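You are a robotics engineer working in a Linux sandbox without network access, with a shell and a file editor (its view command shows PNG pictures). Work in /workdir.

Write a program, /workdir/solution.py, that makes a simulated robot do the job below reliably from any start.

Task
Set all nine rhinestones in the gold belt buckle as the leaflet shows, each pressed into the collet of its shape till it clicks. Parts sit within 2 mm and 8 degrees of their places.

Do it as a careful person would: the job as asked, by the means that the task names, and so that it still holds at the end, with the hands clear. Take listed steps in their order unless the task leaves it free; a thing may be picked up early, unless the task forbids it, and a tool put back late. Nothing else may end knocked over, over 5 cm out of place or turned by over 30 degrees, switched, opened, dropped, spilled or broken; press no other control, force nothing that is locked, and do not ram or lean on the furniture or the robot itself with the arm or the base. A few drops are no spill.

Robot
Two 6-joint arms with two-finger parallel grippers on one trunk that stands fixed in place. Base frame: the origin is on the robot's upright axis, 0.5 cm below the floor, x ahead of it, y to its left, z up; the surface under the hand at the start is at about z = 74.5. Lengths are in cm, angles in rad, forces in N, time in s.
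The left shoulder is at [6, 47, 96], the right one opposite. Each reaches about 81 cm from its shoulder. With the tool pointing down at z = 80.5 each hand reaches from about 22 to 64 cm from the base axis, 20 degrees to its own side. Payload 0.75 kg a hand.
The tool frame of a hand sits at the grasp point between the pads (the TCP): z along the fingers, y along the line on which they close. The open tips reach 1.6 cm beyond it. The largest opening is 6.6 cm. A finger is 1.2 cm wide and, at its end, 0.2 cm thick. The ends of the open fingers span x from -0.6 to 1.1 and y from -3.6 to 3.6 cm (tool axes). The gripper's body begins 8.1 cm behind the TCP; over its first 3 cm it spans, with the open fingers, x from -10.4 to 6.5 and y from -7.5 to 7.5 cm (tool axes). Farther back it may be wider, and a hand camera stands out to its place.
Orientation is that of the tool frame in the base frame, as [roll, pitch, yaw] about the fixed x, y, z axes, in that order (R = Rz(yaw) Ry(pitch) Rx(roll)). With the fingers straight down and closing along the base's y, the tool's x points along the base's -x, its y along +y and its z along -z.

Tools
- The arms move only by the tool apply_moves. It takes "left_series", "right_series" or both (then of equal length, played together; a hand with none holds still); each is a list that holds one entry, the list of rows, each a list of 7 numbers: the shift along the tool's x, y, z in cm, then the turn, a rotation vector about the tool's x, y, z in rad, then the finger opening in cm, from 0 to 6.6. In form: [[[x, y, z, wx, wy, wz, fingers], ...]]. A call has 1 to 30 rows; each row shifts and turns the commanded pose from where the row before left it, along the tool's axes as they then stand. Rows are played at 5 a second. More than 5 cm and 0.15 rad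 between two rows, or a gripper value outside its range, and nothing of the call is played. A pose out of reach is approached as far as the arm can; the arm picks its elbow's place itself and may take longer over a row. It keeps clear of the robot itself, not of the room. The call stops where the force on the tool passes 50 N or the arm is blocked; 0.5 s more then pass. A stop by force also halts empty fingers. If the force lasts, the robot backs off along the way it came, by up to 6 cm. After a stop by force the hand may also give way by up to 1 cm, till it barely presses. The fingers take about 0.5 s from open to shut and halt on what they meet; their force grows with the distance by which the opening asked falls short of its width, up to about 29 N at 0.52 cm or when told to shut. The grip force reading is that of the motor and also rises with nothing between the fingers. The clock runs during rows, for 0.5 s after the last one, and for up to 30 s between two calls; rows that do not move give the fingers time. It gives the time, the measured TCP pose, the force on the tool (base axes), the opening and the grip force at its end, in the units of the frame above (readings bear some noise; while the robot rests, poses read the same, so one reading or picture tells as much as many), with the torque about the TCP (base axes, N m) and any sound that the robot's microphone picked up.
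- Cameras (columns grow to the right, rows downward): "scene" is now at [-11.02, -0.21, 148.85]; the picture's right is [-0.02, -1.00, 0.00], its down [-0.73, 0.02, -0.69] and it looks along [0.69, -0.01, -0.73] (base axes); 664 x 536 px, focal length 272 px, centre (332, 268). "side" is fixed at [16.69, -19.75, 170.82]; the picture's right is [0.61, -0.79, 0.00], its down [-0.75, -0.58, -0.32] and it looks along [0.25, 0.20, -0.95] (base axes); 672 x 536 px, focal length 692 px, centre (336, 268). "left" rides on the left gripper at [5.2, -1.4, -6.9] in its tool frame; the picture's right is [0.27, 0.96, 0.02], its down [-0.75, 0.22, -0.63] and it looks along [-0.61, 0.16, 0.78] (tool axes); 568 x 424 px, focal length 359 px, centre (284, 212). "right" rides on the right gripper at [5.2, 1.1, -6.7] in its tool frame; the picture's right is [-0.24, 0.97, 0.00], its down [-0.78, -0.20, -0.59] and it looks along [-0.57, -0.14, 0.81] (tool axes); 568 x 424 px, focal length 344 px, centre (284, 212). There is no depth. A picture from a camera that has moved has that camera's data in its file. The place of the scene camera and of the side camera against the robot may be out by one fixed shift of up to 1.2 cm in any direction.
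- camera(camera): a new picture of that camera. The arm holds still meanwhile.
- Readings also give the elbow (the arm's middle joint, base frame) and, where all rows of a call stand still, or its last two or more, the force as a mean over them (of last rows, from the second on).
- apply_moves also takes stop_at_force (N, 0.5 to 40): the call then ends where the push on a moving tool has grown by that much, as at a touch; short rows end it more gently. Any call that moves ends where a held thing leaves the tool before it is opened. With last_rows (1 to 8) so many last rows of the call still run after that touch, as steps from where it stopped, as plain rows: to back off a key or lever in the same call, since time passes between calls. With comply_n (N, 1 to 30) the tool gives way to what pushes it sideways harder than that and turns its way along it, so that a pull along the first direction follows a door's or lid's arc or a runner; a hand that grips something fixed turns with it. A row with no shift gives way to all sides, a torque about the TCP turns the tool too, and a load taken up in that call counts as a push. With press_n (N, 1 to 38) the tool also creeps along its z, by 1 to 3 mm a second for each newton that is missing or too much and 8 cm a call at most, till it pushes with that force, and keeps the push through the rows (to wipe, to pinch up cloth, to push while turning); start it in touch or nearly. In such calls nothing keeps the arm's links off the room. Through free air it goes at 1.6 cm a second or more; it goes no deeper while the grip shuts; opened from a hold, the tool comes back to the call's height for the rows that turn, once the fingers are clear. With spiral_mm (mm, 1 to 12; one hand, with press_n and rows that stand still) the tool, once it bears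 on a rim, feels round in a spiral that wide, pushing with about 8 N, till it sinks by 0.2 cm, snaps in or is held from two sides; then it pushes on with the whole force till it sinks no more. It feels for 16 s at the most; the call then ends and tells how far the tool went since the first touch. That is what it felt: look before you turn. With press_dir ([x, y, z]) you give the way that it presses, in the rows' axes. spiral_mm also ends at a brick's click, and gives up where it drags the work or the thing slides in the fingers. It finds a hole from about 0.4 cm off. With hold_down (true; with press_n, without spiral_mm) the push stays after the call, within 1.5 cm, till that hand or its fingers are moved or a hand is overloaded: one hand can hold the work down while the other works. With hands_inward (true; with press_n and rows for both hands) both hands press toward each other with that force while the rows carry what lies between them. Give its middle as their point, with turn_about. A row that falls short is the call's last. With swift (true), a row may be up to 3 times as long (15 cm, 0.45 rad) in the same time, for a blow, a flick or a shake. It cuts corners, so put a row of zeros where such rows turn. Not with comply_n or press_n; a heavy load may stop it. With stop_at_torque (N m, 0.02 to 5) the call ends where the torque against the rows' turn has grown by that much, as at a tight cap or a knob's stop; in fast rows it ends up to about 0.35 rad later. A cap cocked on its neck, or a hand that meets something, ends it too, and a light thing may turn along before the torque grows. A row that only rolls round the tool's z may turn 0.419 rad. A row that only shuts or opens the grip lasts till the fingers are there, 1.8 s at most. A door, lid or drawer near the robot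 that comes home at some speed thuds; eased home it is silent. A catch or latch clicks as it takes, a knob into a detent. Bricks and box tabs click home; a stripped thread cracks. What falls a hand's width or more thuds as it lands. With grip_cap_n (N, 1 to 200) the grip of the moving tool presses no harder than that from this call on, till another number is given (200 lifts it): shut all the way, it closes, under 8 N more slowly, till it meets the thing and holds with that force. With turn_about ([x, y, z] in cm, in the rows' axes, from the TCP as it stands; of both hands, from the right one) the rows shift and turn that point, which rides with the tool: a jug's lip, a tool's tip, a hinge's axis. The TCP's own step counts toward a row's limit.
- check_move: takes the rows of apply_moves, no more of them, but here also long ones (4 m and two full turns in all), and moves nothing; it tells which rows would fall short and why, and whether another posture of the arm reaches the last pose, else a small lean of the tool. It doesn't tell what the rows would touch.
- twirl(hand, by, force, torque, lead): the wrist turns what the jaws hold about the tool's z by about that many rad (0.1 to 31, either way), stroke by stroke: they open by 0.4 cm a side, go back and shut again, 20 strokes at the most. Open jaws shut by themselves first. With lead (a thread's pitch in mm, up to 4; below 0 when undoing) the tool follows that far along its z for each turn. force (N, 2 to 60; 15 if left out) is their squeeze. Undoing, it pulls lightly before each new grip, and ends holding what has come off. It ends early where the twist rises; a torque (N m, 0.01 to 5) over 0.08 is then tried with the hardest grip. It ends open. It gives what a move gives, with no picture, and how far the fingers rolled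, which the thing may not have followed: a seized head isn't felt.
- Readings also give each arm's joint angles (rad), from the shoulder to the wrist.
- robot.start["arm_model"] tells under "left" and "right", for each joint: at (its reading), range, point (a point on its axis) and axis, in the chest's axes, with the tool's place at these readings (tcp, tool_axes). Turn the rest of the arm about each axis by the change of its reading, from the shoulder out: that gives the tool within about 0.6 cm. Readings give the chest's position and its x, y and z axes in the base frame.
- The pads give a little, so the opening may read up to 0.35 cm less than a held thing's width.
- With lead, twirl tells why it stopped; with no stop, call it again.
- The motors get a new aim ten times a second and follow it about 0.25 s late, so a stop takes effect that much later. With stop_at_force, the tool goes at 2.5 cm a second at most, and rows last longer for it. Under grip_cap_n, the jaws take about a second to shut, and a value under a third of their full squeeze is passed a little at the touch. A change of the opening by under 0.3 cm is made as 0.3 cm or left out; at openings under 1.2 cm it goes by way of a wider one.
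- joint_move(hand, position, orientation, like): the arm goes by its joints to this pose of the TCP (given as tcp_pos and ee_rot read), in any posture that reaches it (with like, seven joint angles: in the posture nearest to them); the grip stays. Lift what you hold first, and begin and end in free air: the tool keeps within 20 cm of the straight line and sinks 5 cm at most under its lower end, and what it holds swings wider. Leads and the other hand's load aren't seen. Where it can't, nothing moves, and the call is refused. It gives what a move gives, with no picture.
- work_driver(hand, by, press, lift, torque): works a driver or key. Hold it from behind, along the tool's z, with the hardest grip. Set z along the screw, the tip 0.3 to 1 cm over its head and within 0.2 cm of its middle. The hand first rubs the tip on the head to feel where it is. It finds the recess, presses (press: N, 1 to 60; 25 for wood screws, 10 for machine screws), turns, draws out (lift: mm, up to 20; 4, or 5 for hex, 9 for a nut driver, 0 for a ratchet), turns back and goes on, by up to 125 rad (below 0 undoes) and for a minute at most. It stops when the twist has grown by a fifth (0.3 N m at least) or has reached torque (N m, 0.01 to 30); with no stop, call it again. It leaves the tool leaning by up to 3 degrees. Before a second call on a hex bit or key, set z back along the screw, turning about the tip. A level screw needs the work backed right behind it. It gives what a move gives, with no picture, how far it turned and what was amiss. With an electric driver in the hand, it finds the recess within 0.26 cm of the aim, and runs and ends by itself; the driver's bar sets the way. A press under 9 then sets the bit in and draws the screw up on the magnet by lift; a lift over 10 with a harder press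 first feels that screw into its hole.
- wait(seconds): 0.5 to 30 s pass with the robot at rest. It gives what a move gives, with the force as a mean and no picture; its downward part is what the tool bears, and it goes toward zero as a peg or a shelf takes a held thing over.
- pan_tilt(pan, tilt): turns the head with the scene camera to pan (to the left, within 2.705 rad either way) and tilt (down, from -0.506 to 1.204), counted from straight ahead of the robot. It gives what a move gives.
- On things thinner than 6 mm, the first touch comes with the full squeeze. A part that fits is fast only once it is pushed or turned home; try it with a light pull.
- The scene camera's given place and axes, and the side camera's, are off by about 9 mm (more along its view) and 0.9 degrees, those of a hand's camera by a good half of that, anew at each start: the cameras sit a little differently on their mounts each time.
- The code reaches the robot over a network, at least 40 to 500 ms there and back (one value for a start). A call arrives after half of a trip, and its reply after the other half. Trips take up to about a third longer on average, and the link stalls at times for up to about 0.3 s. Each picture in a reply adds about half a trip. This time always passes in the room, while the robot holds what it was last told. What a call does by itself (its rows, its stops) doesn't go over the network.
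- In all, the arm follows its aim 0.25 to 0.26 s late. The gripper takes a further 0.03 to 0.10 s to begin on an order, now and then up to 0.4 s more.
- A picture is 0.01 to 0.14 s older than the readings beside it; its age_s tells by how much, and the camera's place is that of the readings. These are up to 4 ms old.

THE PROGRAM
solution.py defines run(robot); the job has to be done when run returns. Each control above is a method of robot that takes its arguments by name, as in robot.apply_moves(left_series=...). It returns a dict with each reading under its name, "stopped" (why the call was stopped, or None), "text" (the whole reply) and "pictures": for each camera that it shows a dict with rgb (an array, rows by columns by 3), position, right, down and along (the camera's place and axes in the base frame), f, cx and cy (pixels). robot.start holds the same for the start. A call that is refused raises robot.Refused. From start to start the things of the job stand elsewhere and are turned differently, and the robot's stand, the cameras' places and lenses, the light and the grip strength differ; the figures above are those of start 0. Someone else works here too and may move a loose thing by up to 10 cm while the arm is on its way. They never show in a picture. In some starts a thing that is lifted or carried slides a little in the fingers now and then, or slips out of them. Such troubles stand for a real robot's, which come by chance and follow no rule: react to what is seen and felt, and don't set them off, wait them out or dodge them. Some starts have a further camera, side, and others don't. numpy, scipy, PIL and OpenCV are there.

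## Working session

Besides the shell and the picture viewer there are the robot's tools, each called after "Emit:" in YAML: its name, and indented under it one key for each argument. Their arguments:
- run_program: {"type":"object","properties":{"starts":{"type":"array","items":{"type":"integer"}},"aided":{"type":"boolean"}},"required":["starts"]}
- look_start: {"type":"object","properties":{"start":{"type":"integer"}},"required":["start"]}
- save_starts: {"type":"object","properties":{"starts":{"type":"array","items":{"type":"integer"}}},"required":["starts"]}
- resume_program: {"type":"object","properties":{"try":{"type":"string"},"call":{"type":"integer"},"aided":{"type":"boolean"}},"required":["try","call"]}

Start 0 reads:
t: 0.0
left_tcp_pos: [34.65, 6.46, 97.18]
left_ee_rot: [3.123, -0.015, 3.136]
left_contact_force: [0.1, 0.4, 0.1]
left_wrist_torque: [0.02, -0.02, 0.01]
left_opening: 6.6
left_gripper_force: 0.0
left_joint angles: [0.955, 0.525, 0.0, 1.107, 0.002, 1.536, 0.949]
left_elbow: [17.7, 30.5, 119.01]
right_tcp_pos: [35.46, -27.37, 108.79]
right_ee_rot: [-3.128, -0.019, -3.138]
right_contact_force: [0.7, -0.1, 0.4]
right_wrist_torque: [-0.03, -0.06, -0.04]
right_opening: 6.6
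right_gripper_force: 0.0
right_joint angles: [0.586, 0.002, 0.0, 1.478, 0.0, 1.686, 0.581]
right_elbow: [11.0, -43.7, 125.98]
chest position: [-0.02, 0.01, 95.99]
chest axes: [[1.0, 0.0, 0.0], [0.0, 1.0, 0.0], [0.0, 0.0, 1.0]]
head pan, tilt: [-0.021, 0.815]
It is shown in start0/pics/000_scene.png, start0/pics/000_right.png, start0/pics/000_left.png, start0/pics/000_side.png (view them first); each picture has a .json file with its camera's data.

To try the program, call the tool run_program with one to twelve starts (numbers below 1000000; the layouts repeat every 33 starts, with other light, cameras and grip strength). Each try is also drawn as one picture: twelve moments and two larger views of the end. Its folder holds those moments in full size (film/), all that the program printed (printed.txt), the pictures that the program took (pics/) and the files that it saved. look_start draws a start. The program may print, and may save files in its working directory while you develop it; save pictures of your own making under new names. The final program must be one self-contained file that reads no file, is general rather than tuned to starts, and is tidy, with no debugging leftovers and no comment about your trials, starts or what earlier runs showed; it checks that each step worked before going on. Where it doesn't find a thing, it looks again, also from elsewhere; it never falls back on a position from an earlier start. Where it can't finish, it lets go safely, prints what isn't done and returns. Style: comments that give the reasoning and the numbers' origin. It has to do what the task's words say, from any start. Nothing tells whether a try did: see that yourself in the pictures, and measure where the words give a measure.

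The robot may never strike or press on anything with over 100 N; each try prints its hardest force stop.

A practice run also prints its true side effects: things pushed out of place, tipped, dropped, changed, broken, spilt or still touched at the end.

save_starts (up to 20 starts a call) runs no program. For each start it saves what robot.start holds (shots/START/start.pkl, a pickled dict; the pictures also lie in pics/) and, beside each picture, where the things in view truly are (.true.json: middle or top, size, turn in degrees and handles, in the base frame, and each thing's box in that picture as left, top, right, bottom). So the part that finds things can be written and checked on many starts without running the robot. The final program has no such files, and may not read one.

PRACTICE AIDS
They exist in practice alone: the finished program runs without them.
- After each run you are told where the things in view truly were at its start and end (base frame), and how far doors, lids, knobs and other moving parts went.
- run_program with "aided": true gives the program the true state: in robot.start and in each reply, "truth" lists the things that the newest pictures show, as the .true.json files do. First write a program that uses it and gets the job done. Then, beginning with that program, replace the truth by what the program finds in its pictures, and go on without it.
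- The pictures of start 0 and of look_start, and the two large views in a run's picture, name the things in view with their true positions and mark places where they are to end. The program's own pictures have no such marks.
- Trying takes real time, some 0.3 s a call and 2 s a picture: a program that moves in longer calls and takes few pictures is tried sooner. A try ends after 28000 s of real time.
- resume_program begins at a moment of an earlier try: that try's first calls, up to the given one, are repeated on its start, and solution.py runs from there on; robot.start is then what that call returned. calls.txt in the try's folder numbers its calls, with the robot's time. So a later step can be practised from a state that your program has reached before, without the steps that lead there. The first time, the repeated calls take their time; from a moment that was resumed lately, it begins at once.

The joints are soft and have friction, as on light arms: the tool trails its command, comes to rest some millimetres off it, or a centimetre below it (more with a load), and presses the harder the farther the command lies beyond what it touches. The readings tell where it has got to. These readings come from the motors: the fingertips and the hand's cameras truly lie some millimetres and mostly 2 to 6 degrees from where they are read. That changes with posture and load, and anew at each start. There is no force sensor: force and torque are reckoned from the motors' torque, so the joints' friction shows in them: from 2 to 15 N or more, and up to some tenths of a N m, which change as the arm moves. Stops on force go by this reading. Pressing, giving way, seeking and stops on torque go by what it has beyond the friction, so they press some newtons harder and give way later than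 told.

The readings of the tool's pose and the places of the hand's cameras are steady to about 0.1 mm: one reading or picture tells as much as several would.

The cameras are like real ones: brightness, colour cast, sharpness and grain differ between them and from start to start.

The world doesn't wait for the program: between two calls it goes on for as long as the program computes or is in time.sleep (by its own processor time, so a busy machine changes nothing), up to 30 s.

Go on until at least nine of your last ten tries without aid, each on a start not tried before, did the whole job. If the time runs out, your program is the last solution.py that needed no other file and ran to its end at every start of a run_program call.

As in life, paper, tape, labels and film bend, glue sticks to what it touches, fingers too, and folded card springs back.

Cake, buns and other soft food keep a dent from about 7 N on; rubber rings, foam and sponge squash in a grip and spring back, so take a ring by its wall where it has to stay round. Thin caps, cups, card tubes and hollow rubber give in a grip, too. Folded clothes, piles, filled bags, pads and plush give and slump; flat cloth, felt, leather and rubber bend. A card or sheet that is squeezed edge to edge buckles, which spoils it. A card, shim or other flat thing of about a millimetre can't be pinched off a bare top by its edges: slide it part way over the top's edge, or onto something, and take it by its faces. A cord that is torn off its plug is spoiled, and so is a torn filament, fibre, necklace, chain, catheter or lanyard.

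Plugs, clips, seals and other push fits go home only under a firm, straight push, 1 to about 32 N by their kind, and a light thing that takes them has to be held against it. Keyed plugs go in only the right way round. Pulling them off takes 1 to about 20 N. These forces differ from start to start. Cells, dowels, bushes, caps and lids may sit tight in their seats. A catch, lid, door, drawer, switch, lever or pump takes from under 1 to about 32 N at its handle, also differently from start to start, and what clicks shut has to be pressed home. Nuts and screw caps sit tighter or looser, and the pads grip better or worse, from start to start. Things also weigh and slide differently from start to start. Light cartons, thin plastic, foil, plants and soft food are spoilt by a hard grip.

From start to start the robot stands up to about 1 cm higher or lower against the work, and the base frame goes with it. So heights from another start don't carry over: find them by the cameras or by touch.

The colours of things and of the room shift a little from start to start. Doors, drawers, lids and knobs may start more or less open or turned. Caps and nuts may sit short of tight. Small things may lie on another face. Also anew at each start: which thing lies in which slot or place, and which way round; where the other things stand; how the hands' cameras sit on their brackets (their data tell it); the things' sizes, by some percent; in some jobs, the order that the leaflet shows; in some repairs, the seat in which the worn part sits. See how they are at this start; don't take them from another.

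```bash
cd /workdir; ls -laR . | head -50; cat start0/pics/*.json; nproc; free -g; python3 -c "import cv2, scipy, numpy; print(cv2.__version__, scipy.__version__, numpy.__version__)"
```

```text
.:
total 16
drwxr-xr-x  4 agent agent 4096 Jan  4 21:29 .
drwxr-xr-x 22 root  root  4096 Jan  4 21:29 ..
drwxr-xr-x  2 agent agent 4096 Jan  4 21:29 pics
drwxr-xr-x  3 agent agent 4096 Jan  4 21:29 start0

./pics:
total 8
drwxr-xr-x 2 agent agent 4096 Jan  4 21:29 .
drwxr-xr-x 4 agent agent 4096 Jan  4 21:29 ..

./start0:
total 12
drwxr-xr-x 3 agent agent 4096 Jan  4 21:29 .
drwxr-xr-x 4 agent agent 4096 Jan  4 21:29 ..
drwxr-xr-x 2 agent agent 4096 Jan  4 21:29 pics

./start0/pics:
total 1660
drwxr-xr-x 2 agent agent   4096 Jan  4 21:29 .
drwxr-xr-x 3 agent agent   4096 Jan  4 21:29 ..
-rw-r--r-- 1 agent agent    193 Jan  1  1970 000_left.json
-rw-r--r-- 1 agent agent 329066 Jan  1  1970 000_left.png
-rw-r--r-- 1 agent agent    196 Jan  1  1970 000_right.json
-rw-r--r-- 1 agent agent 288417 Jan  1  1970 000_right.png
-rw-r--r-- 1 agent agent    198 Jan  1  1970 000_scene.json
-rw-r--r-- 1 agent agent 520589 Jan  1  1970 000_scene.png
-rw-r--r-- 1 agent agent    196 Jan  1  1970 000_side.json
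-rw-r--r-- 1 agent agent 526100 Jan  1  1970 000_side.png
{"position": [29.56, 4.94, 104.2], "right": [-0.2649, 0.9643, 0.0058], "down": [0.7582, 0.2046, 0.619], "along": [0.5957, 0.1684, -0.7854], "f": 358.6, "cx": 284.0, "cy": 212.0, "age_s": 0.026}{"position": [30.49, -26.2, 115.56], "right": [0.2397, 0.9707, -0.0141], "down": [0.7953, -0.188, 0.5763], "along": [0.5567, -0.1494, -0.8172], "f": 344.5, "cx": 284.0, "cy": 212.0, "age_s": 0.03}{"position": [-11.02, -0.21, 148.85], "right": [-0.0216, -0.9998, 0.0], "down": [-0.7281, 0.0157, -0.6853], "along": [0.6851, -0.0148, -0.7283], "f": 272.4, "cx": 332.0, "cy": 268.0, "age_s": 0.033}{"position": [16.69, -19.75, 170.82], "right": [0.6095, -0.7928, 0.0], "down": [-0.7511, -0.5775, -0.3199], "along": [0.2536, 0.195, -0.9474], "f": 691.5, "cx": 336.0, "cy": 268.0, "age_s": 0.022}2
               total        used        free      shared  buff/cache   available
Mem:               3           0           3           0           0           3
Swap:              0           0           0
4.12.0 1.16.1 2.3.5
```

View /workdir/start0/pics/000_scene.png

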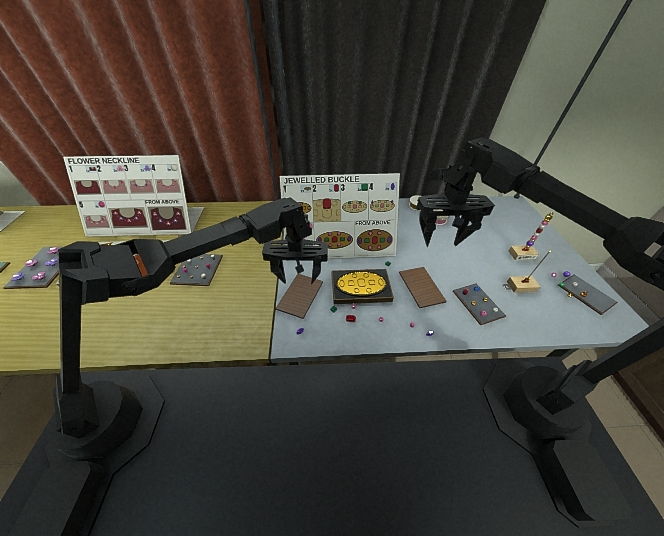

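View /workdir/start0/pics/000_side.png

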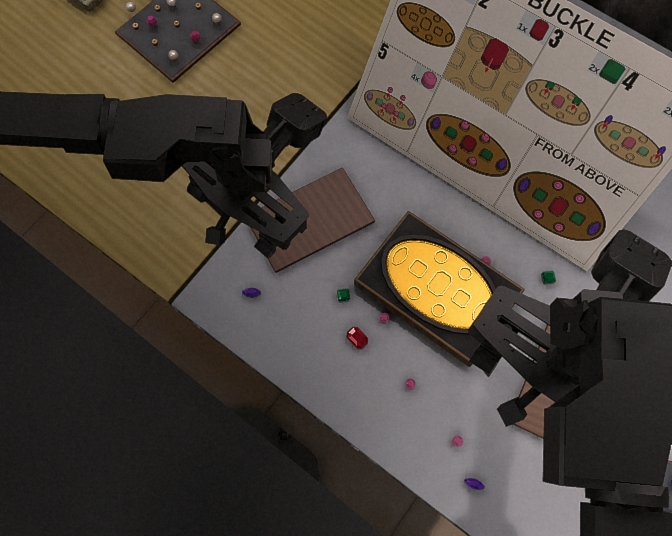

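View /workdir/start0/pics/000_left.png

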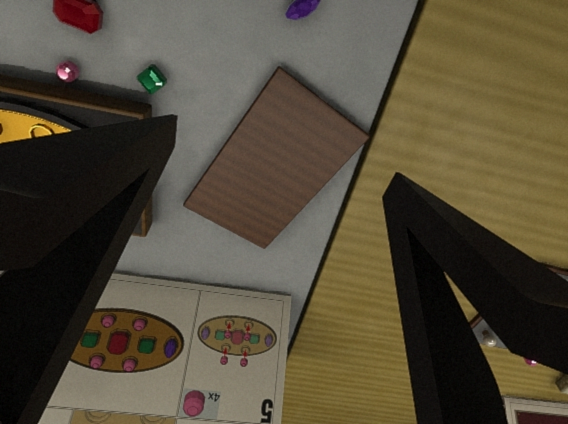

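View /workdir/start0/pics/000_right.png

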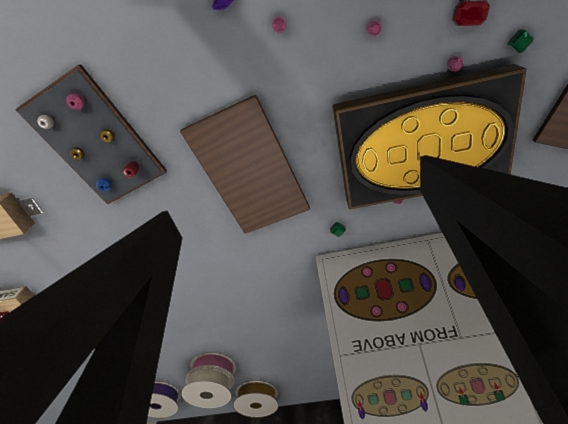

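Emit:
look_start:
  start: 0

```text
t: 0.0
left_tcp_pos: [34.65, 6.46, 97.18]
left_ee_rot: [3.123, -0.015, 3.136]
left_contact_force: [0.1, 0.4, 0.1]
left_wrist_torque: [0.02, -0.02, 0.01]
left_opening: 6.6
left_gripper_force: 0.0
left_joint angles: [0.955, 0.525, 0.0, 1.107, 0.002, 1.536, 0.949]
left_elbow: [17.7, 30.5, 119.01]
right_tcp_pos: [35.46, -27.37, 108.79]
right_ee_rot: [-3.128, -0.019, -3.138]
right_contact_force: [0.7, -0.1, 0.4]
right_wrist_torque: [-0.03, -0.06, -0.04]
right_opening: 6.6
right_gripper_force: 0.0
right_joint angles: [0.586, 0.002, 0.0, 1.478, 0.0, 1.686, 0.581]
right_elbow: [11.0, -43.7, 125.98]
chest position: [-0.02, 0.01, 95.99]
chest axes: [[1.0, 0.0, 0.0], [0.0, 1.0, 0.0], [0.0, 0.0, 1.0]]
head pan, tilt: [-0.021, 0.815]
pictures: runs/001_start0/pics/000_scene.png, runs/001_start0/pics/000_right.png, runs/001_start0/pics/000_left.png, runs/001_start0/pics/000_side.png
```

Emit:
save_starts:
  starts: [0,1,2,3,4,5,6,7,8,9,10,11,12,13,14,15,16,17,18,19]

```text
shots/0: start.pkl, 
shots/1: start.pkl, pics/000_scene.true.json, pics/000_right.true.json, pics/000_left.true.json, pics/000_side.true.json
shots/2: start.pkl, pics/000_scene.true.json, pics/000_right.true.json, pics/000_left.true.json, pics/000_side.true.json
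shots/3: start.pkl, pics/000_scene.true.json, pics/000_right.true.json, pics/000_left.true.json, pics/000_side.true.json
shots/4: start.pkl, pics/000_scene.true.json, pics/000_right.true.json, pics/000_left.true.json, pics/000_side.true.json
shots/5: start.pkl, pics/000_scene.true.json, pics/000_right.true.json, pics/000_left.true.json, pics/000_side.true.json
shots/6: start.pkl, pics/000_scene.true.json, pics/000_right.true.json, pics/000_left.true.json, pics/000_side.true.json
shots/7: start.pkl, pics/000_scene.true.json, pics/000_right.true.json, pics/000_left.true.json, pics/000_side.true.json
shots/8: start.pkl, pics/000_scene.true.json, pics/000_right.true.json, pics/000_left.true.json, pics/000_side.true.json
shots/9: start.pkl, pics/000_scene.true.json, pics/000_right.true.json, pics/000_left.true.json, pics/000_side.true.json
shots/10: start.pkl, pics/000_scene.true.json, pics/000_right.true.json, pics/000_left.true.json, pics/000_side.true.json
shots/11: start.pkl, pics/000_scene.true.json, pics/000_right.true.json, pics/000_left.true.json, pics/000_side.true.json
shots/12: start.pkl, pics/000_scene.true.json, pics/000_right.true.json, pics/000_left.true.json, pics/000_side.true.json
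shots/13: start.pkl, pics/000_scene.true.json, pics/000_right.true.json, pics/000_left.true.json, pics/000_side.true.json
shots/14: start.pkl, pics/000_scene.true.json, pics/000_right.true.json, pics/000_left.true.json, pics/000_side.true.json
shots/15: start.pkl, pics/000_scene.true.json, pics/000_right.true.json, pics/000_left.true.json, pics/000_side.true.json
shots/16: start.pkl, pics/000_scene.true.json, pics/000_right.true.json, pics/000_left.true.json, pics/000_side.true.json
shots/17: start.pkl, pics/000_scene.true.json, pics/000_right.true.json, pics/000_left.true.json, pics/000_side.true.json
shots/18: start.pkl, pics/000_scene.true.json, pics/000_right.true.json, pics/000_left.true.json, pics/000_side.true.json
shots/19: start.pkl, pics/000_scene.true.json, pics/000_right.true.json, pics/000_left.true.json, pics/000_side.true.json
```

```bash
cd /workdir; ls -R shots/0 shots/1 runs; cat shots/1/pics/000_scene.true.json; echo; python3 -c "
import pickle
s=pickle.load(open('shots/1/start.pkl','rb'))
for k,v in s.items():
    if k=='pictures':
        for c,p in v.items(): print(c,{kk:(vv if kk!='rgb' else vv.shape) for kk,vv in p.items()})
    else: print(k,repr(v))
"
```

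```text
runs:
001_start0

runs/001_start0:
pics

runs/001_start0/pics:
000_left.json
000_left.png
000_right.json
000_right.png
000_scene.json
000_scene.png
000_side.json
000_side.png

shots/0:
pics
start.pkl

shots/0/pics:
000_left.json
000_left.png
000_right.json
000_right.png
000_scene.json
000_scene.png
000_side.json
000_side.png

shots/1:
pics
start.pkl

shots/1/pics:
000_left.json
000_left.png
000_left.true.json
000_right.json
000_right.png
000_right.true.json
000_scene.json
000_scene.png
000_scene.true.json
000_side.json
000_side.png
000_side.true.json
{"time_s": 0.0, "things": [{"name": "oblong red rhinestone", "centre": [46.0, 16.5, 75.0], "size": [2.0, 3.0, 1.2], "yaw": 156.0, "tilt": 0, "foot_top_z": [74.4, 75.6], "box": [252, 243, 261, 250]}, {"name": "square green rhinestone", "centre": [58.9, -29.5, 73.9], "size": [1.7, 1.7, 1.2], "yaw": -24.0, "tilt": 0, "foot_top_z": [73.3, 74.5]}, {"name": "square green rhinestone", "centre": [40.4, 20.7, 75.0], "size": [1.7, 1.7, 1.2], "yaw": -154.0, "tilt": 0, "foot_top_z": [74.4, 75.6]}, {"name": "pointed purple rhinestone", "centre": [37.3, -17.6, 73.9], "size": [1.3, 2.5, 1.2], "yaw": 156.0, "tilt": 0, "foot_top_z": [73.3, 74.5]}, {"name": "pointed purple rhinestone", "centre": [38.8, 26.4, 73.9], "size": [1.3, 2.5, 1.2], "yaw": -118.0, "tilt": 0, "foot_top_z": [73.3, 74.5]}, {"name": "round pink rhinestone", "centre": [56.4, -7.1, 73.9], "size": [1.3, 1.3, 1.2], "yaw": -19.0, "tilt": 0, "foot_top_z": [73.3, 74.5]}, {"name": "round pink rhinestone", "centre": [39.7, -28.2, 73.9], "size": [1.3, 1.3, 1.2], "yaw": -134.0, "tilt": 0, "foot_top_z": [73.3, 74.5]}, {"name": "round pink rhinestone", "centre": [36.6, -1.2, 73.9], "size": [1.3, 1.3, 1.2], "yaw": -110.0, "tilt": 0, "foot_top_z": [73.3, 74.5]}, {"name": "round pink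 rhinestone", "centre": [31.9, -21.5, 73.9], "size": [1.3, 1.3, 1.2], "yaw": 98.0, "tilt": 0, "foot_top_z": [73.3, 74.5]}, {"name": "stone board", "centre": [40.3, 16.7, 73.8], "size": [10.9, 17.8, 1.1], "yaw": -81.0, "tilt": 0, "foot_top_z": [73.3, 74.4], "box": [238, 238, 278, 288]}, {"name": "gold belt buckle", "centre": [46.6, 0.6, 75.9], "size": [15.9, 9.6, 0.7], "yaw": -83.0, "tilt": 0, "foot_top_z": [75.6, 76.3], "box": [279, 227, 324, 249]}, {"name": "stone board", "centre": [50.0, -18.6, 73.8], "size": [10.9, 17.8, 1.1], "yaw": 57.0, "tilt": 180, "foot_top_z": [73.3, 74.4], "box": [330, 208, 375, 251]}]}
stopped None
text 't: 0.0\nleft_tcp_pos: [31.14, 16.79, 105.8]\nleft_ee_rot: [3.124, -0.014, 3.136]\nleft_contact_force: [0.6, 0.4, -0.3]\nleft_wrist_torque: [-0.01, 0.01, -0.01]\nleft_opening: 6.6\nleft_gripper_force: 0.1\nleft_joint angles: [0.876, 0.129, 0.0, 1.415, 0.0, 1.62, 0.871]\nleft_elbow: [12.31, 39.49, 124.99]\nright_tcp_pos: [27.46, -8.88, 107.47]\nright_ee_rot: [-3.125, -0.011, -3.137]\nright_contact_force: [-0.8, -0.6, -0.2]\nright_wrist_torque: [0.0, 0.01, 0.01]\nright_opening: 6.6\nright_gripper_force: 0.1\nright_joint angles: [1.058, 0.298, 0.0, 1.121, 0.002, 1.744, 1.051]\nright_elbow: [13.09, -34.38, 122.9]\nchest position: [0.0, 0.01, 96.0]\nchest axes: [[1.0, -0.0002, 0.0], [0.0002, 1.0, 0.0], [0.0, 0.0, 1.0]]\nhead pan, tilt: [-0.15, 0.984]'
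t 0.0
left_tcp_pos [31.14, 16.79, 105.8]
left_ee_rot [3.124, -0.014, 3.136]
left_contact_force [0.6, 0.4, -0.3]
left_wrist_torque [-0.01, 0.01, -0.01]
left_opening 6.6
left_gripper_force 0.1
left_joint angles [0.876, 0.129, 0.0, 1.415, 0.0, 1.62, 0.871]
left_elbow [12.31, 39.49, 124.99]
right_tcp_pos [27.46, -8.88, 107.47]
right_ee_rot [-3.125, -0.011, -3.137]
right_contact_force [-0.8, -0.6, -0.2]
right_wrist_torque [0.0, 0.01, 0.01]
right_opening 6.6
right_gripper_force 0.1
right_joint angles [1.058, 0.298, 0.0, 1.121, 0.002, 1.744, 1.051]
right_elbow [13.09, -34.38, 122.9]
chest position [0.0, 0.01, 96.0]
chest axes [[1.0, -0.0002, 0.0], [0.0002, 1.0, 0.0], [0.0, 0.0, 1.0]]
head pan, tilt [-0.15, 0.984]
scene {'position': array([-12.36,  -1.27, 147.32]), 'right': array([-0.1504, -0.9886,  0.    ]), 'down': array([-0.8236,  0.1253, -0.5531]), 'along': array([ 0.5468, -0.0832, -0.8331]), 'f': 266.2, 'cx': 332.0, 'cy': 268.0, 'age_s': 0.026, 'rgb': (536, 664, 3)}
right {'position': array([ 22.24,  -6.67, 114.39]), 'right': array([0.2562, 0.9652, 0.0521]), 'down': array([ 0.7777, -0.2378,  0.5818]), 'along': array([ 0.574 , -0.1086, -0.8116]), 'f': 342.6, 'cx': 284.0, 'cy': 212.0, 'age_s': 0.047, 'rgb': (424, 568, 3)}
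left {'position': array([ 26.03,  15.45, 112.37]), 'right': array([-0.2808,  0.9596, -0.0179]), 'down': array([0.7887, 0.2413, 0.5655]), 'along': array([ 0.5469,  0.1447, -0.8245]), 'f': 348.8, 'cx': 284.0, 'cy': 212.0, 'age_s': 0.022, 'rgb': (424, 568, 3)}
side {'position': array([ 50.48,  -2.89, 175.05]), 'right': array([0.1898, 0.9818, 0.    ]), 'down': array([ 0.9689, -0.1873, -0.1619]), 'along': array([-0.1589,  0.0307, -0.9868]), 'f': 688.1, 'cx': 336.0, 'cy': 268.0, 'age_s': 0.071, 'rgb': (536, 672, 3)}
arm_model {'left': {'at': [0.87598, 0.12968, 0.0, 1.41476, 0.00035, 1.62036, 0.87092], 'range': [[-3.05433, 3.05433], [-1.81514, 1.22173], [0.0, 0.0], [0.03491, 3.10669], [-3.05433, 3.05433], [-1.8326, 2.19911], [-3.05433, 3.05433]], 'point': [[6.0, 47.0, -4.81], [6.0, 47.0, 0.0], [6.0, 47.0, 0.0], [12.26, 39.49, 28.98], [25.06, 24.13, 29.51], [31.46, 16.45, 29.77], [31.31, 16.63, 19.3]], 'axis': [[0.0, 0.0, -1.0], [0.7682, 0.6402, 0.0], [0.0, 0.0, 0.0], [0.7682, 0.6402, 0.0], [-0.64, 0.7679, -0.0265], [0.7682, 0.6402, -0.0003], [0.015, -0.0176, 0.9997]], 'slides': [False, False, False, False, False, False, False], 'tcp': [31.17, 16.8, 9.8], 'tool_axes': [[-0.9999, 0.0042, 0.0143], [0.0044, 0.9998, 0.0176], [-0.0142, 0.0176, -0.9997]]}, 'right': {'at': [1.05749, 0.29845, 0.0, 1.12137, 0.00157, 1.74376, 1.05086], 'range': [[-3.05433, 3.05433], [-1.81514, 1.22173], [0.0, 0.0], [0.03491, 3.10669], [-3.05433, 3.05433], [-1.8326, 2.19911], [-3.05433, 3.05433]], 'point': [[6.0, -47.0, -4.8], [6.0, -47.0, 0.0], [6.0, -47.0, 0.0], [13.13, -34.36, 26.92], [22.84, -17.14, 29.93], [27.69, -8.52, 31.44], [27.56, -8.71, 20.97]], 'axis': [[0.0, 0.0, 1.0], [-0.8711, 0.4911, 0.0], [0.0, 0.0, 0.0], [-0.8711, 0.4911, 0.0], [0.4855, 0.8612, 0.1505], [-0.8712, 0.4909, 0.0015], [-0.012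, -0.0183, -0.9998]], 'slides': [False, False, False, False, False, False, False], 'tcp': [27.46, -8.89, 11.47], 'tool_axes': [[-0.9999, -0.0059, 0.0113], [-0.0061, 0.9998, -0.0182], [-0.0112, -0.0183, -0.9998]]}}
```

View /workdir/runs/001_start0/pics/000_side.png

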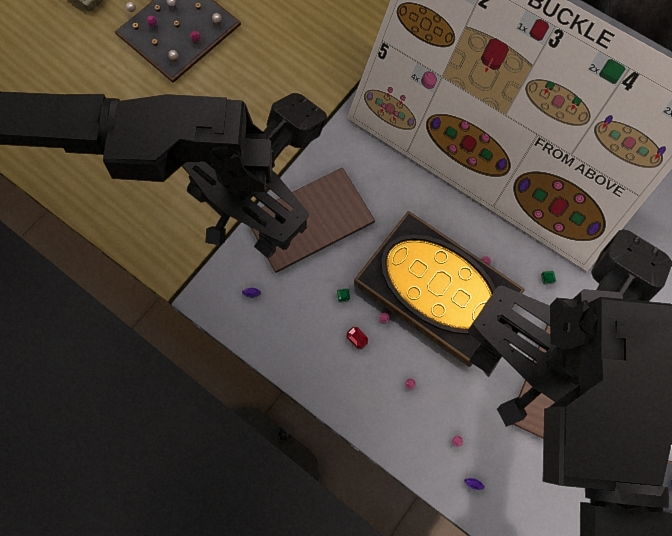

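```bash
cd /workdir; mkdir -p dev; cat > dev/survey.py <<'E'
import pickle, json, glob, numpy as np, cv2, os
for s in range(1,20):
    st=pickle.load(open(f'shots/{s}/start.pkl','rb'))
    th={}
    for f in glob.glob(f'shots/{s}/pics/*.true.json'):
        for t in json.load(open(f))['things']:
            th[(t['name'],tuple(t.get('centre',t.get('top',[]))))]=t
    print('start',s,list(st['pictures']),st['left_tcp_pos'],st['right_tcp_pos'],st['head pan, tilt'])
    for k,t in sorted(th.items()):
        print('  ',t['name'].split()[1][:6],t.get('centre'),t['size'],t['yaw'],t['tilt'],t['foot_top_z'][0], [x for x in t if x not in('name','centre','size','yaw','tilt','foot_top_z','box')] or '')
E
python3 dev/survey.py | head -80
python3 - <<'E'
import pickle, numpy as np, cv2
ims=[pickle.load(open(f'/workdir/shots/{s}/start.pkl','rb'))['pictures']['scene']['rgb'] for s in range(1,19)]
for k in range(3):
    m=np.vstack([np.hstack(ims[6*k+3*r:6*k+3*r+3]) for r in range(2)])
    cv2.imwrite(f'/workdir/dev/scenes{k}.png',m[:,:,::-1])
E
```

```text
start 1 ['scene', 'right', 'left', 'side'] [31.14, 16.79, 105.8] [27.46, -8.88, 107.47] [-0.15, 0.984]
   belt [46.6, 0.6, 75.9] [15.9, 9.6, 0.7] -83.0 0 75.6 
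   red [46.0, 16.5, 75.0] [2.0, 3.0, 1.2] 156.0 0 74.4 
   purple [37.3, -17.6, 73.9] [1.3, 2.5, 1.2] 156.0 0 73.3 
   purple [38.8, 26.4, 73.9] [1.3, 2.5, 1.2] -118.0 0 73.3 
   pink [31.9, -21.5, 73.9] [1.3, 1.3, 1.2] 98.0 0 73.3 
   pink [36.6, -1.2, 73.9] [1.3, 1.3, 1.2] -110.0 0 73.3 
   pink [39.7, -28.2, 73.9] [1.3, 1.3, 1.2] -134.0 0 73.3 
   pink [56.4, -7.1, 73.9] [1.3, 1.3, 1.2] -19.0 0 73.3 
   green [40.4, 20.7, 75.0] [1.7, 1.7, 1.2] -154.0 0 74.4 
   green [58.9, -29.5, 73.9] [1.7, 1.7, 1.2] -24.0 0 73.3 
   board [40.3, 16.7, 73.8] [10.9, 17.8, 1.1] -81.0 0 73.3 
   board [50.0, -18.6, 73.8] [10.9, 17.8, 1.1] 57.0 180 73.3 
start 2 ['scene', 'right', 'left', 'side'] [36.29, 20.8, 101.2] [39.8, -12.04, 95.99] [0.12, 0.97]
   pink [31.9, -36.3, 75.0] [1.8, 1.8, 1.5] -72.0 0 74.2 
   belt [43.3, 0.2, 76.1] [16.6, 10.1, 0.7] -102.0 0 75.7 
   spacer [36.5, -34.8, 74.7] [1.5, 1.5, 0.9] -72.0 0 74.2 Traceback (most recent call last):
  File "/workdir/dev/survey.py", line 10, in <module>
    print('  ',t['name'].split()[1][:6],t.get('centre'),t['size'],t['yaw'],t['tilt'],t['foot_top_z'][0], [x for x in t if x not in('name','centre','size','yaw','tilt','foot_top_z','box')] or '')
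               ~~~~~~~~~~~~~~~~~^^^
IndexError: list index out of range
```

View /workdir/dev/scenes0.png

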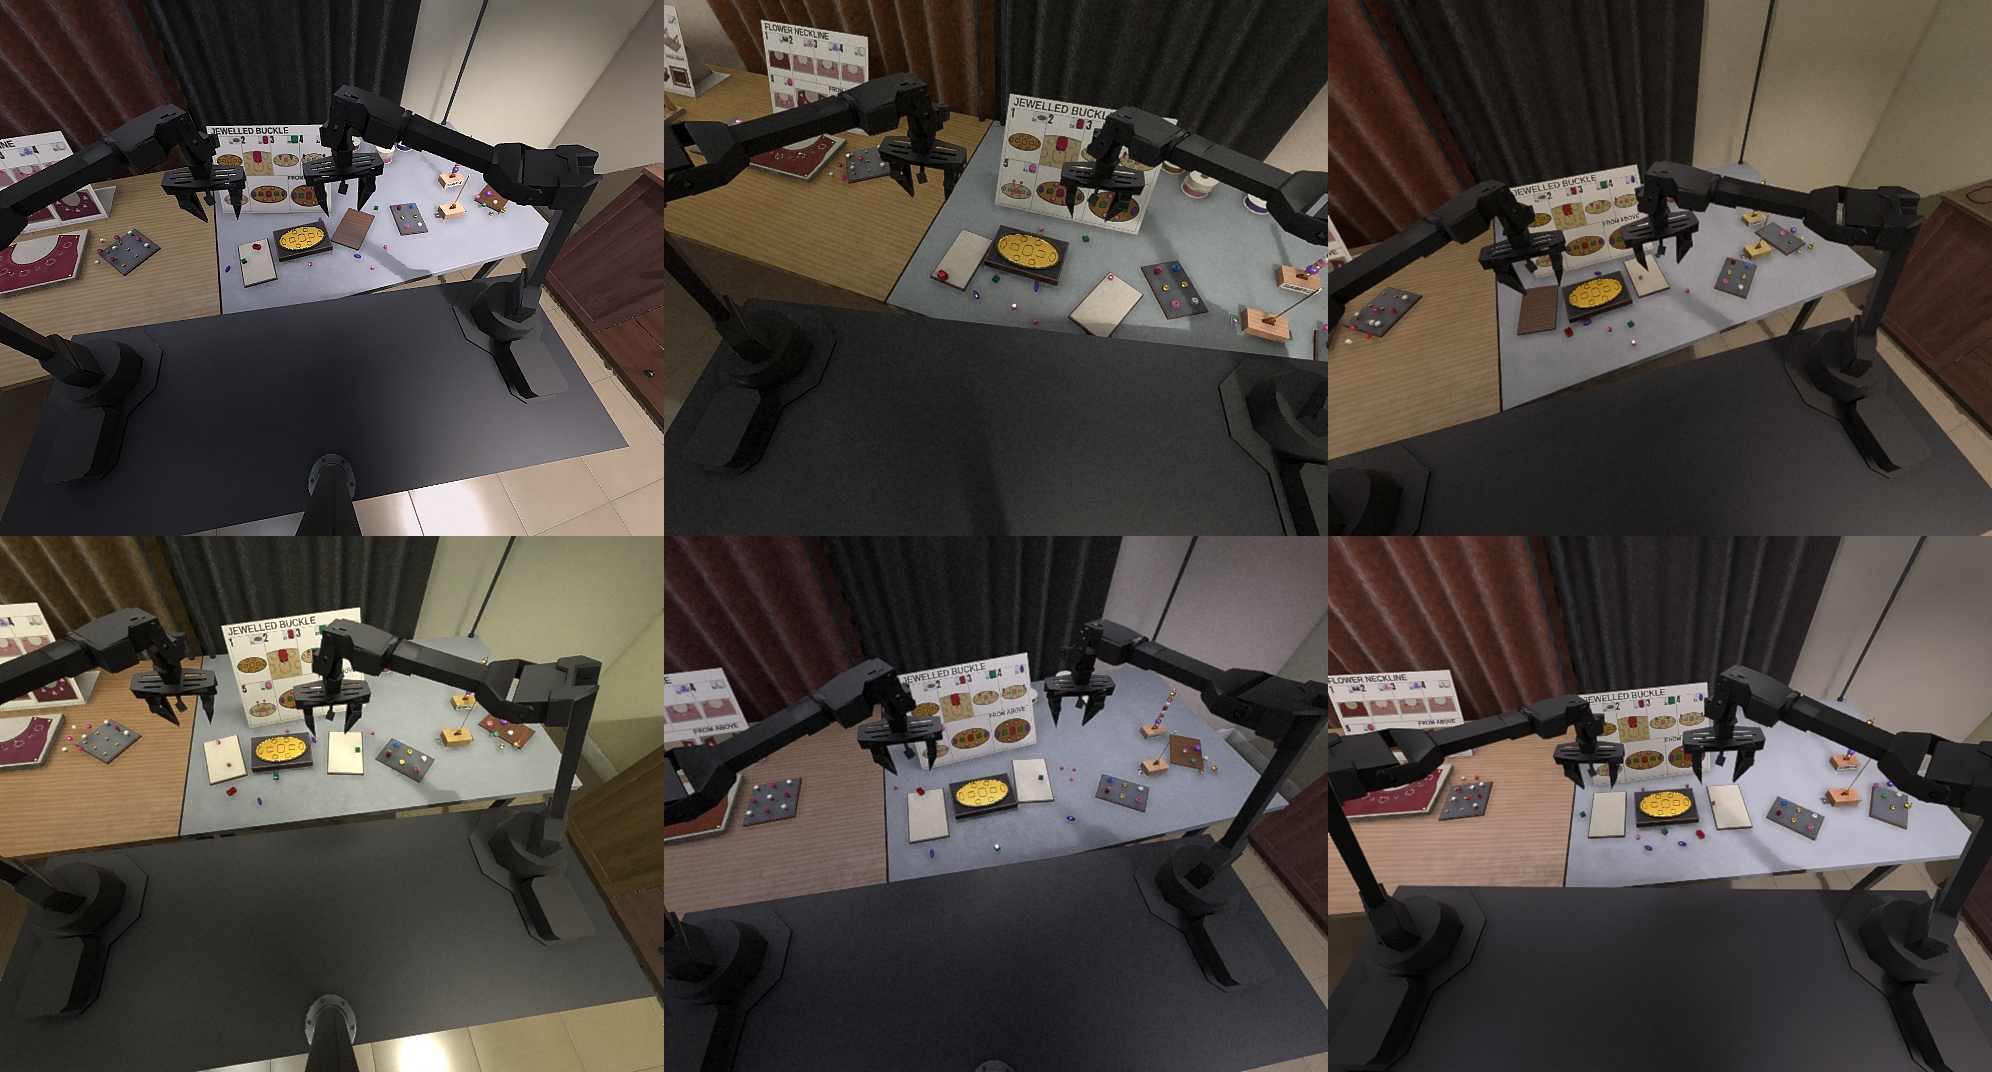

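```bash
cd /workdir; cat > dev/survey.py <<'E'
import pickle, json, glob, numpy as np, cv2, os
for s in range(1,20):
    st=pickle.load(open(f'shots/{s}/start.pkl','rb'))
    th={}
    for f in glob.glob(f'shots/{s}/pics/*.true.json'):
        for t in json.load(open(f))['things']:
            th[(t['name'],tuple(t.get('centre',t.get('top',[]))))]=t
    print('start',s,'side' in st['pictures'],st['left_tcp_pos'],st['right_tcp_pos'],'f',st['pictures']['scene']['f'])
    o=[];oth=[]
    for k,t in sorted(th.items()):
        c=t.get('centre')
        if 'rhinestone' in t['name']:
            o.append(f"{t['name'].split()[1][:2]}({c[0]:.0f},{c[1]:.0f},{t['foot_top_z'][0]})"+(f"TILT{t['tilt']}" if t['tilt'] else ''))
            if 'red' in t['name']: rs=t['size']
        elif 'buckle' in t['name']: print('   buckle',c,t['size'],t['yaw'],t['foot_top_z'])
        elif t['name']!='stone board': oth.append(f"{t['name']}({c[0]:.0f},{c[1]:.0f})")
    print('   ',len(o),rs,' '.join(o)); 
    if oth: print('    other:',' '.join(oth[:6]))
E
python3 dev/survey.py
```

```text
start 1 True [31.14, 16.79, 105.8] [27.46, -8.88, 107.47] f 266.2
   buckle [46.6, 0.6, 75.9] [15.9, 9.6, 0.7] -83.0 [75.6, 76.3]
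    9 [2.0, 3.0, 1.2] re(46,16,74.4) pu(37,-18,73.3) pu(39,26,73.3) pi(32,-22,73.3) pi(37,-1,73.3) pi(40,-28,73.3) pi(56,-7,73.3) gr(40,21,74.4) gr(59,-30,73.3)
start 2 True [36.29, 20.8, 101.2] [39.8, -12.04, 95.99] f 337.9
   buckle [43.3, 0.2, 76.1] [16.6, 10.1, 0.7] -102.0 [75.7, 76.4]
    9 [2.1, 3.1, 1.2] re(34,21,74.3) pu(30,12,73.3) pu(34,-3,73.3) pi(24,-3,73.3) pi(27,2,73.3) pi(38,-22,74.3) pi(53,-3,73.3) gr(35,8,73.3) gr(51,-16,73.3)
    other: faceted pink bead(32,-36) gold spacer bead(36,-35) leaflet(67,-11) red barrel bead(41,-33)
start 3 True [33.74, 10.67, 102.39] [32.33, -14.2, 103.15] f 303.7
   buckle [50.3, 2.1, 75.9] [16.4, 9.9, 0.7] -84.0 [75.6, 76.3]
    9 [2.1, 3.1, 1.2] re(40,12,73.2) pu(42,6,73.2) pu(60,0,73.2) pi(31,-6,73.2) pi(37,0,73.2) pi(45,-26,73.2) pi(54,-13,74.2) gr(38,-6,73.2) gr(63,-21,73.2)
    other: bead board(46,-44) faceted pink bead(44,-39) gold spacer bead(44,-46) round cream bead(40,-42)
start 4 True [38.91, 23.88, 101.36] [34.43, -7.12, 99.34] f 283.1
   buckle [49.7, 7.3, 76.6] [16.0, 9.7, 0.7] -89.0 [76.3, 76.9]
    9 [2.1, 3.0, 1.2] re(37,23,73.9) pu(32,14,73.9) pu(54,-4,73.9) pi(46,24,74.9) pi(55,-24,73.9) pi(56,28,74.9) pi(59,5,73.9) gr(40,9,73.9) gr(47,-17,74.9)
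    other: bead board(42,-32) faceted pink bead(37,-34) gold spacer bead(41,-30) red barrel bead(44,-26)
start 5 True [34.22, 8.89, 102.63] [44.28, -29.36, 101.55] f 302.8
   buckle [45.6, -6.8, 76.1] [16.0, 9.7, 0.7] -85.0 [75.8, 76.5]
    9 [2.1, 3.0, 1.2] re(50,12,74.4) pu(28,10,73.4) pu(33,-32,73.4) pi(48,-36,73.4) pi(52,-38,73.4) pi(53,-35,73.4) pi(54,20,73.4) gr(27,-8,73.4) gr(50,-26,74.4)
    other: faceted blue bead(45,-48) gold spacer bead(38,-49) gold spacer bead(42,-52) red barrel bead(41,-45)
start 6 True [38.69, 15.65, 96.13] [33.43, -11.34, 103.59] f 294.3
   buckle [48.8, -1.3, 76.2] [16.2, 9.8, 0.7] -84.0 [75.8, 76.5]
    9 [2.1, 3.0, 1.2] re(39,-12,73.4) pu(34,4,73.4) pu(36,-6,73.4) pi(38,7,73.4) pi(50,-17,74.4) pi(57,6,73.4) pi(59,-9,73.4) gr(40,-1,73.4) gr(46,25,73.4)
    other: faceted pink bead(41,-44) gold spacer bead(44,-41) leaflet(71,4) red barrel bead(46,-37)
start 7 True [30.46, 18.15, 106.39] [34.49, -6.84, 98.86] f 265.6
   buckle [43.7, 11.4, 76.5] [16.3, 9.8, 0.7] -79.0 [76.1, 76.8]
    9 [2.1, 3.1, 1.2] re(47,38,73.8) pu(41,-7,74.7) pu(53,-16,73.5)TILT90 pi(27,14,73.8) pi(30,23,74.7) pi(34,-18,73.8) pi(44,27,73.8) gr(36,0,73.8) gr(47,-7,74.7)
    other: faceted blue bead(48,-31) faceted pink bead(37,-34) gold spacer bead(41,-30) red barrel bead(45,-27)
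start 8 True [36.28, 20.68, 101.66] [33.44, -10.94, 101.49] f 327.2
   buckle [48.5, -4.6, 77.2] [16.1, 9.7, 0.7] -85.0 [76.9, 77.6]
    9 [2.1, 3.0, 1.2] re(51,19,74.5)TILT18 pu(31,1,74.5) pu(35,-3,74.5) pi(42,7,75.6) pi(58,-13,74.5) pi(59,20,74.5) pi(60,-21,74.5) gr(27,5,74.5) gr(57,3,74.5)
    other: gold spacer bead(44,-46) leaflet(74,-9) red barrel bead(48,-42)
start 9 True [32.17, 14.84, 103.95] [27.97, -7.15, 107.26] f 270.7
   buckle [43.5, 10.9, 75.8] [16.5, 10.0, 0.7] -77.0 [75.5, 76.2]
    9 [2.1, 3.1, 1.2] re(30,18,73.1) pu(35,-7,74.0) pu(45,36,74.0) pi(32,11,73.1) pi(38,-13,74.0) pi(56,-2,73.1) pi(57,-7,73.1) gr(31,-6,73.1) gr(53,14,73.1)
    other: bead board(48,-28) gold spacer bead(47,-26) leaflet(68,16) red barrel bead(50,-23)
start 10 True [27.51, 8.95, 105.94] [33.39, -11.45, 104.77] f 274.1
   buckle [48.7, -6.0, 75.9] [16.8, 10.1, 0.7] -96.0 [75.6, 76.3]
    9 [2.2, 3.1, 1.3] re(47,20,74.1) pu(35,-7,73.1) pu(56,-12,73.1) pi(32,-11,73.1) pi(35,3,73.1) pi(36,-2,73.1) pi(57,-23,73.1) gr(59,0,73.1) gr(60,11,74.1)
start 11 True [34.98, 4.0, 96.72] [33.63, -28.94, 101.34] f 299.9
   buckle [42.6, -8.1, 76.9] [16.4, 9.9, 0.7] -84.0 [76.6, 77.2]
    9 [2.1, 3.1, 1.2] re(27,-9,74.2) pu(26,1,74.2) pu(30,-18,74.2) pi(27,-4,74.2) pi(34,-17,74.2) pi(45,-20,74.2) pi(52,-27,74.2) gr(32,-13,74.2) gr(41,-28,75.1)
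    other: bead board(47,-54) faceted pink bead(43,-50) leaflet(68,-8) round cream bead(41,-54)
start 12 True [35.17, 0.41, 96.69] [41.6, -40.1, 107.49] f 330.4
   buckle [41.1, -17.4, 76.9] [16.6, 10.0, 0.7] -101.0 [76.6, 77.2]
    9 [2.1, 3.1, 1.2] re(40,-0,75.1) pu(36,6,75.1) pu(52,-18,74.1) pi(24,-42,74.1) pi(28,1,74.1) pi(29,-25,74.1) pi(48,-31,74.1) gr(26,-12,74.1) gr(29,-7,74.1)
    other: faceted pink bead(33,-49) gold spacer bead(36,-53) red barrel bead(39,-56) round cream bead(29,-52)
start 13 True [35.31, 22.42, 106.83] [27.43, -9.11, 108.13] f 319.3
   buckle [44.9, 4.0, 75.9] [16.6, 10.0, 0.7] -75.0 [75.6, 76.3]
    9 [2.1, 3.1, 1.2] re(51,24,73.2) pu(30,5,73.2) pu(67,-19,73.2) pi(25,-4,73.2) pi(34,9,73.2) pi(40,23,74.2) pi(44,-12,74.2) gr(24,2,73.2) gr(44,15,73.2)
    other: leaflet(70,12)
start 14 True [36.9, 27.12, 109.28] [34.61, -6.06, 101.14] f 303.2
   buckle [50.9, 5.8, 76.2] [15.8, 9.6, 0.6] -93.0 [75.9, 76.6]
    9 [2.0, 3.0, 1.2] re(52,23,74.5) pu(40,19,74.5) pu(60,-5,73.6) pi(29,0,73.6) pi(37,1,73.6) pi(39,-22,73.6) pi(42,10,73.6) gr(40,5,73.6) gr(52,-28,73.6)
    other: bead board(48,-38) faceted pink bead(43,-36) gold spacer bead(47,-35) red barrel bead(52,-34)
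start 15 True [34.38, 8.1, 101.92] [37.47, -18.29, 100.18] f 316.9
   buckle [49.5, -10.0, 77.6] [17.0, 10.3, 0.7] -88.0 [77.2, 77.9]
    9 [2.2, 3.2, 1.3] re(36,-3,74.7) pu(33,-9,74.7) pu(37,-20,74.7) pi(43,-22,74.7) pi(52,2,74.7) pi(56,-27,74.7) pi(68,16,74.7) gr(30,-23,74.7) gr(34,12,74.7)
    other: faceted pink bead(49,-48) gold spacer bead(53,-51) leaflet(69,-14) round cream bead(46,-52)
start 16 True [32.16, 14.9, 103.85] [39.95, -24.48, 99.46] f 249.8
    9 [2.2, 3.2, 1.3] re(36,4,73.6) pu(34,-12,73.6) pu(56,14,73.6) pi(36,-7,73.6) pi(37,-3,73.6) pi(55,-14,74.6) pi(58,-1,73.6) gr(40,-10,73.6) gr(42,-2,73.6)
    other: bead board(48,-41) faceted blue bead(51,-45) faceted pink bead(44,-36) gold spacer bead(47,-43) gold spacer bead(49,-38) round cream bead(42,-41)
start 17 True [30.97, 17.17, 105.8] [31.82, -15.36, 105.43] f 308.5
   buckle [49.7, 1.2, 77.6] [16.8, 10.1, 0.7] -83.0 [77.3, 78.0]
    9 [2.2, 3.1, 1.3] re(33,4,74.8) pu(29,16,74.8) pu(33,-2,74.8) pi(39,-2,74.8) pi(40,-23,75.8) pi(53,-22,74.8) pi(58,21,74.8) gr(35,-26,74.8) gr(58,10,74.8)
    other: faceted pink bead(44,-38) gold spacer bead(48,-36) red barrel bead(53,-35) round cream bead(45,-43)
start 18 True [27.65, 8.6, 108.39] [30.82, -17.39, 107.64] f 300.2
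   buckle [48.4, -4.7, 76.4] [16.0, 9.7, 0.7] -87.0 [76.0, 76.7]
    9 [2.1, 3.0, 1.2] re(46,19,73.7) pu(28,-5,73.7) pu(40,-20,74.7) pi(28,7,73.7) pi(36,21,73.7) pi(37,-1,73.7) pi(39,-6,73.7) gr(46,-32,73.7) gr(54,-20,73.7)
start 19 True [34.87, 5.61, 95.91] [33.76, -24.65, 105.96] f 323.4
   buckle [48.0, -6.8, 76.0] [16.7, 10.1, 0.7] -84.0 [75.6, 76.3]
    9 [2.2, 3.1, 1.3] re(52,13,73.2) pu(30,-14,73.2) pu(40,-16,73.2) pi(31,13,74.2) pi(34,0,73.2) pi(45,-39,73.2) pi(49,-36,73.2) gr(35,-16,73.2) gr(38,-8,73.2)
    other: faceted pink bead(38,-52) gold spacer bead(42,-50) leaflet(71,3) red barrel bead(46,-47)
```

```bash
cd /workdir; python3 - <<'E'
import pickle, numpy as np, cv2
tiles=[]
for s in range(0,20):
    st=pickle.load(open(f'/workdir/shots/{s}/start.pkl','rb'))
    p=st['pictures']['scene']
    import json,glob
    b=None
    for f in glob.glob(f'shots/{s}/pics/*.true.json'):
        for t in json.load(open(f))['things']:
            if 'buckle' in t['name']: b=t['centre']
    if b is None: b=[48,-5,76]
    P=np.array([b[0]+16,b[1],84.])-p['position']
    u=p['cx']+p['f']*(P@p['right'])/(P@p['along']);v=p['cy']+p['f']*(P@p['down'])/(P@p['along'])
    c=cv2.getRectSubPix(p['rgb'],(190,150),(float(u),float(v)))
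    c=cv2.resize(c,None,fx=2,fy=2,interpolation=cv2.INTER_CUBIC)
    cv2.putText(c,str(s),(5,25),0,1,(255,255,0),2)
    tiles.append(c)
m=np.vstack([np.hstack(tiles[5*r:5*r+5]) for r in range(4)])
cv2.imwrite('dev/leaf.png',m[:,:,::-1])
E
cat shots/2/pics/000_side.true.json | python3 -m json.tool | grep -A16 leaflet | tr -d ' \n'
```

```text
"name":"leaflet","centre":[67.1,-11.0,86.5],"size":[42.0,19.3,26.5],"yaw":-100.0,"tilt":0,"foot_top_z":[73.3,99.8],
```

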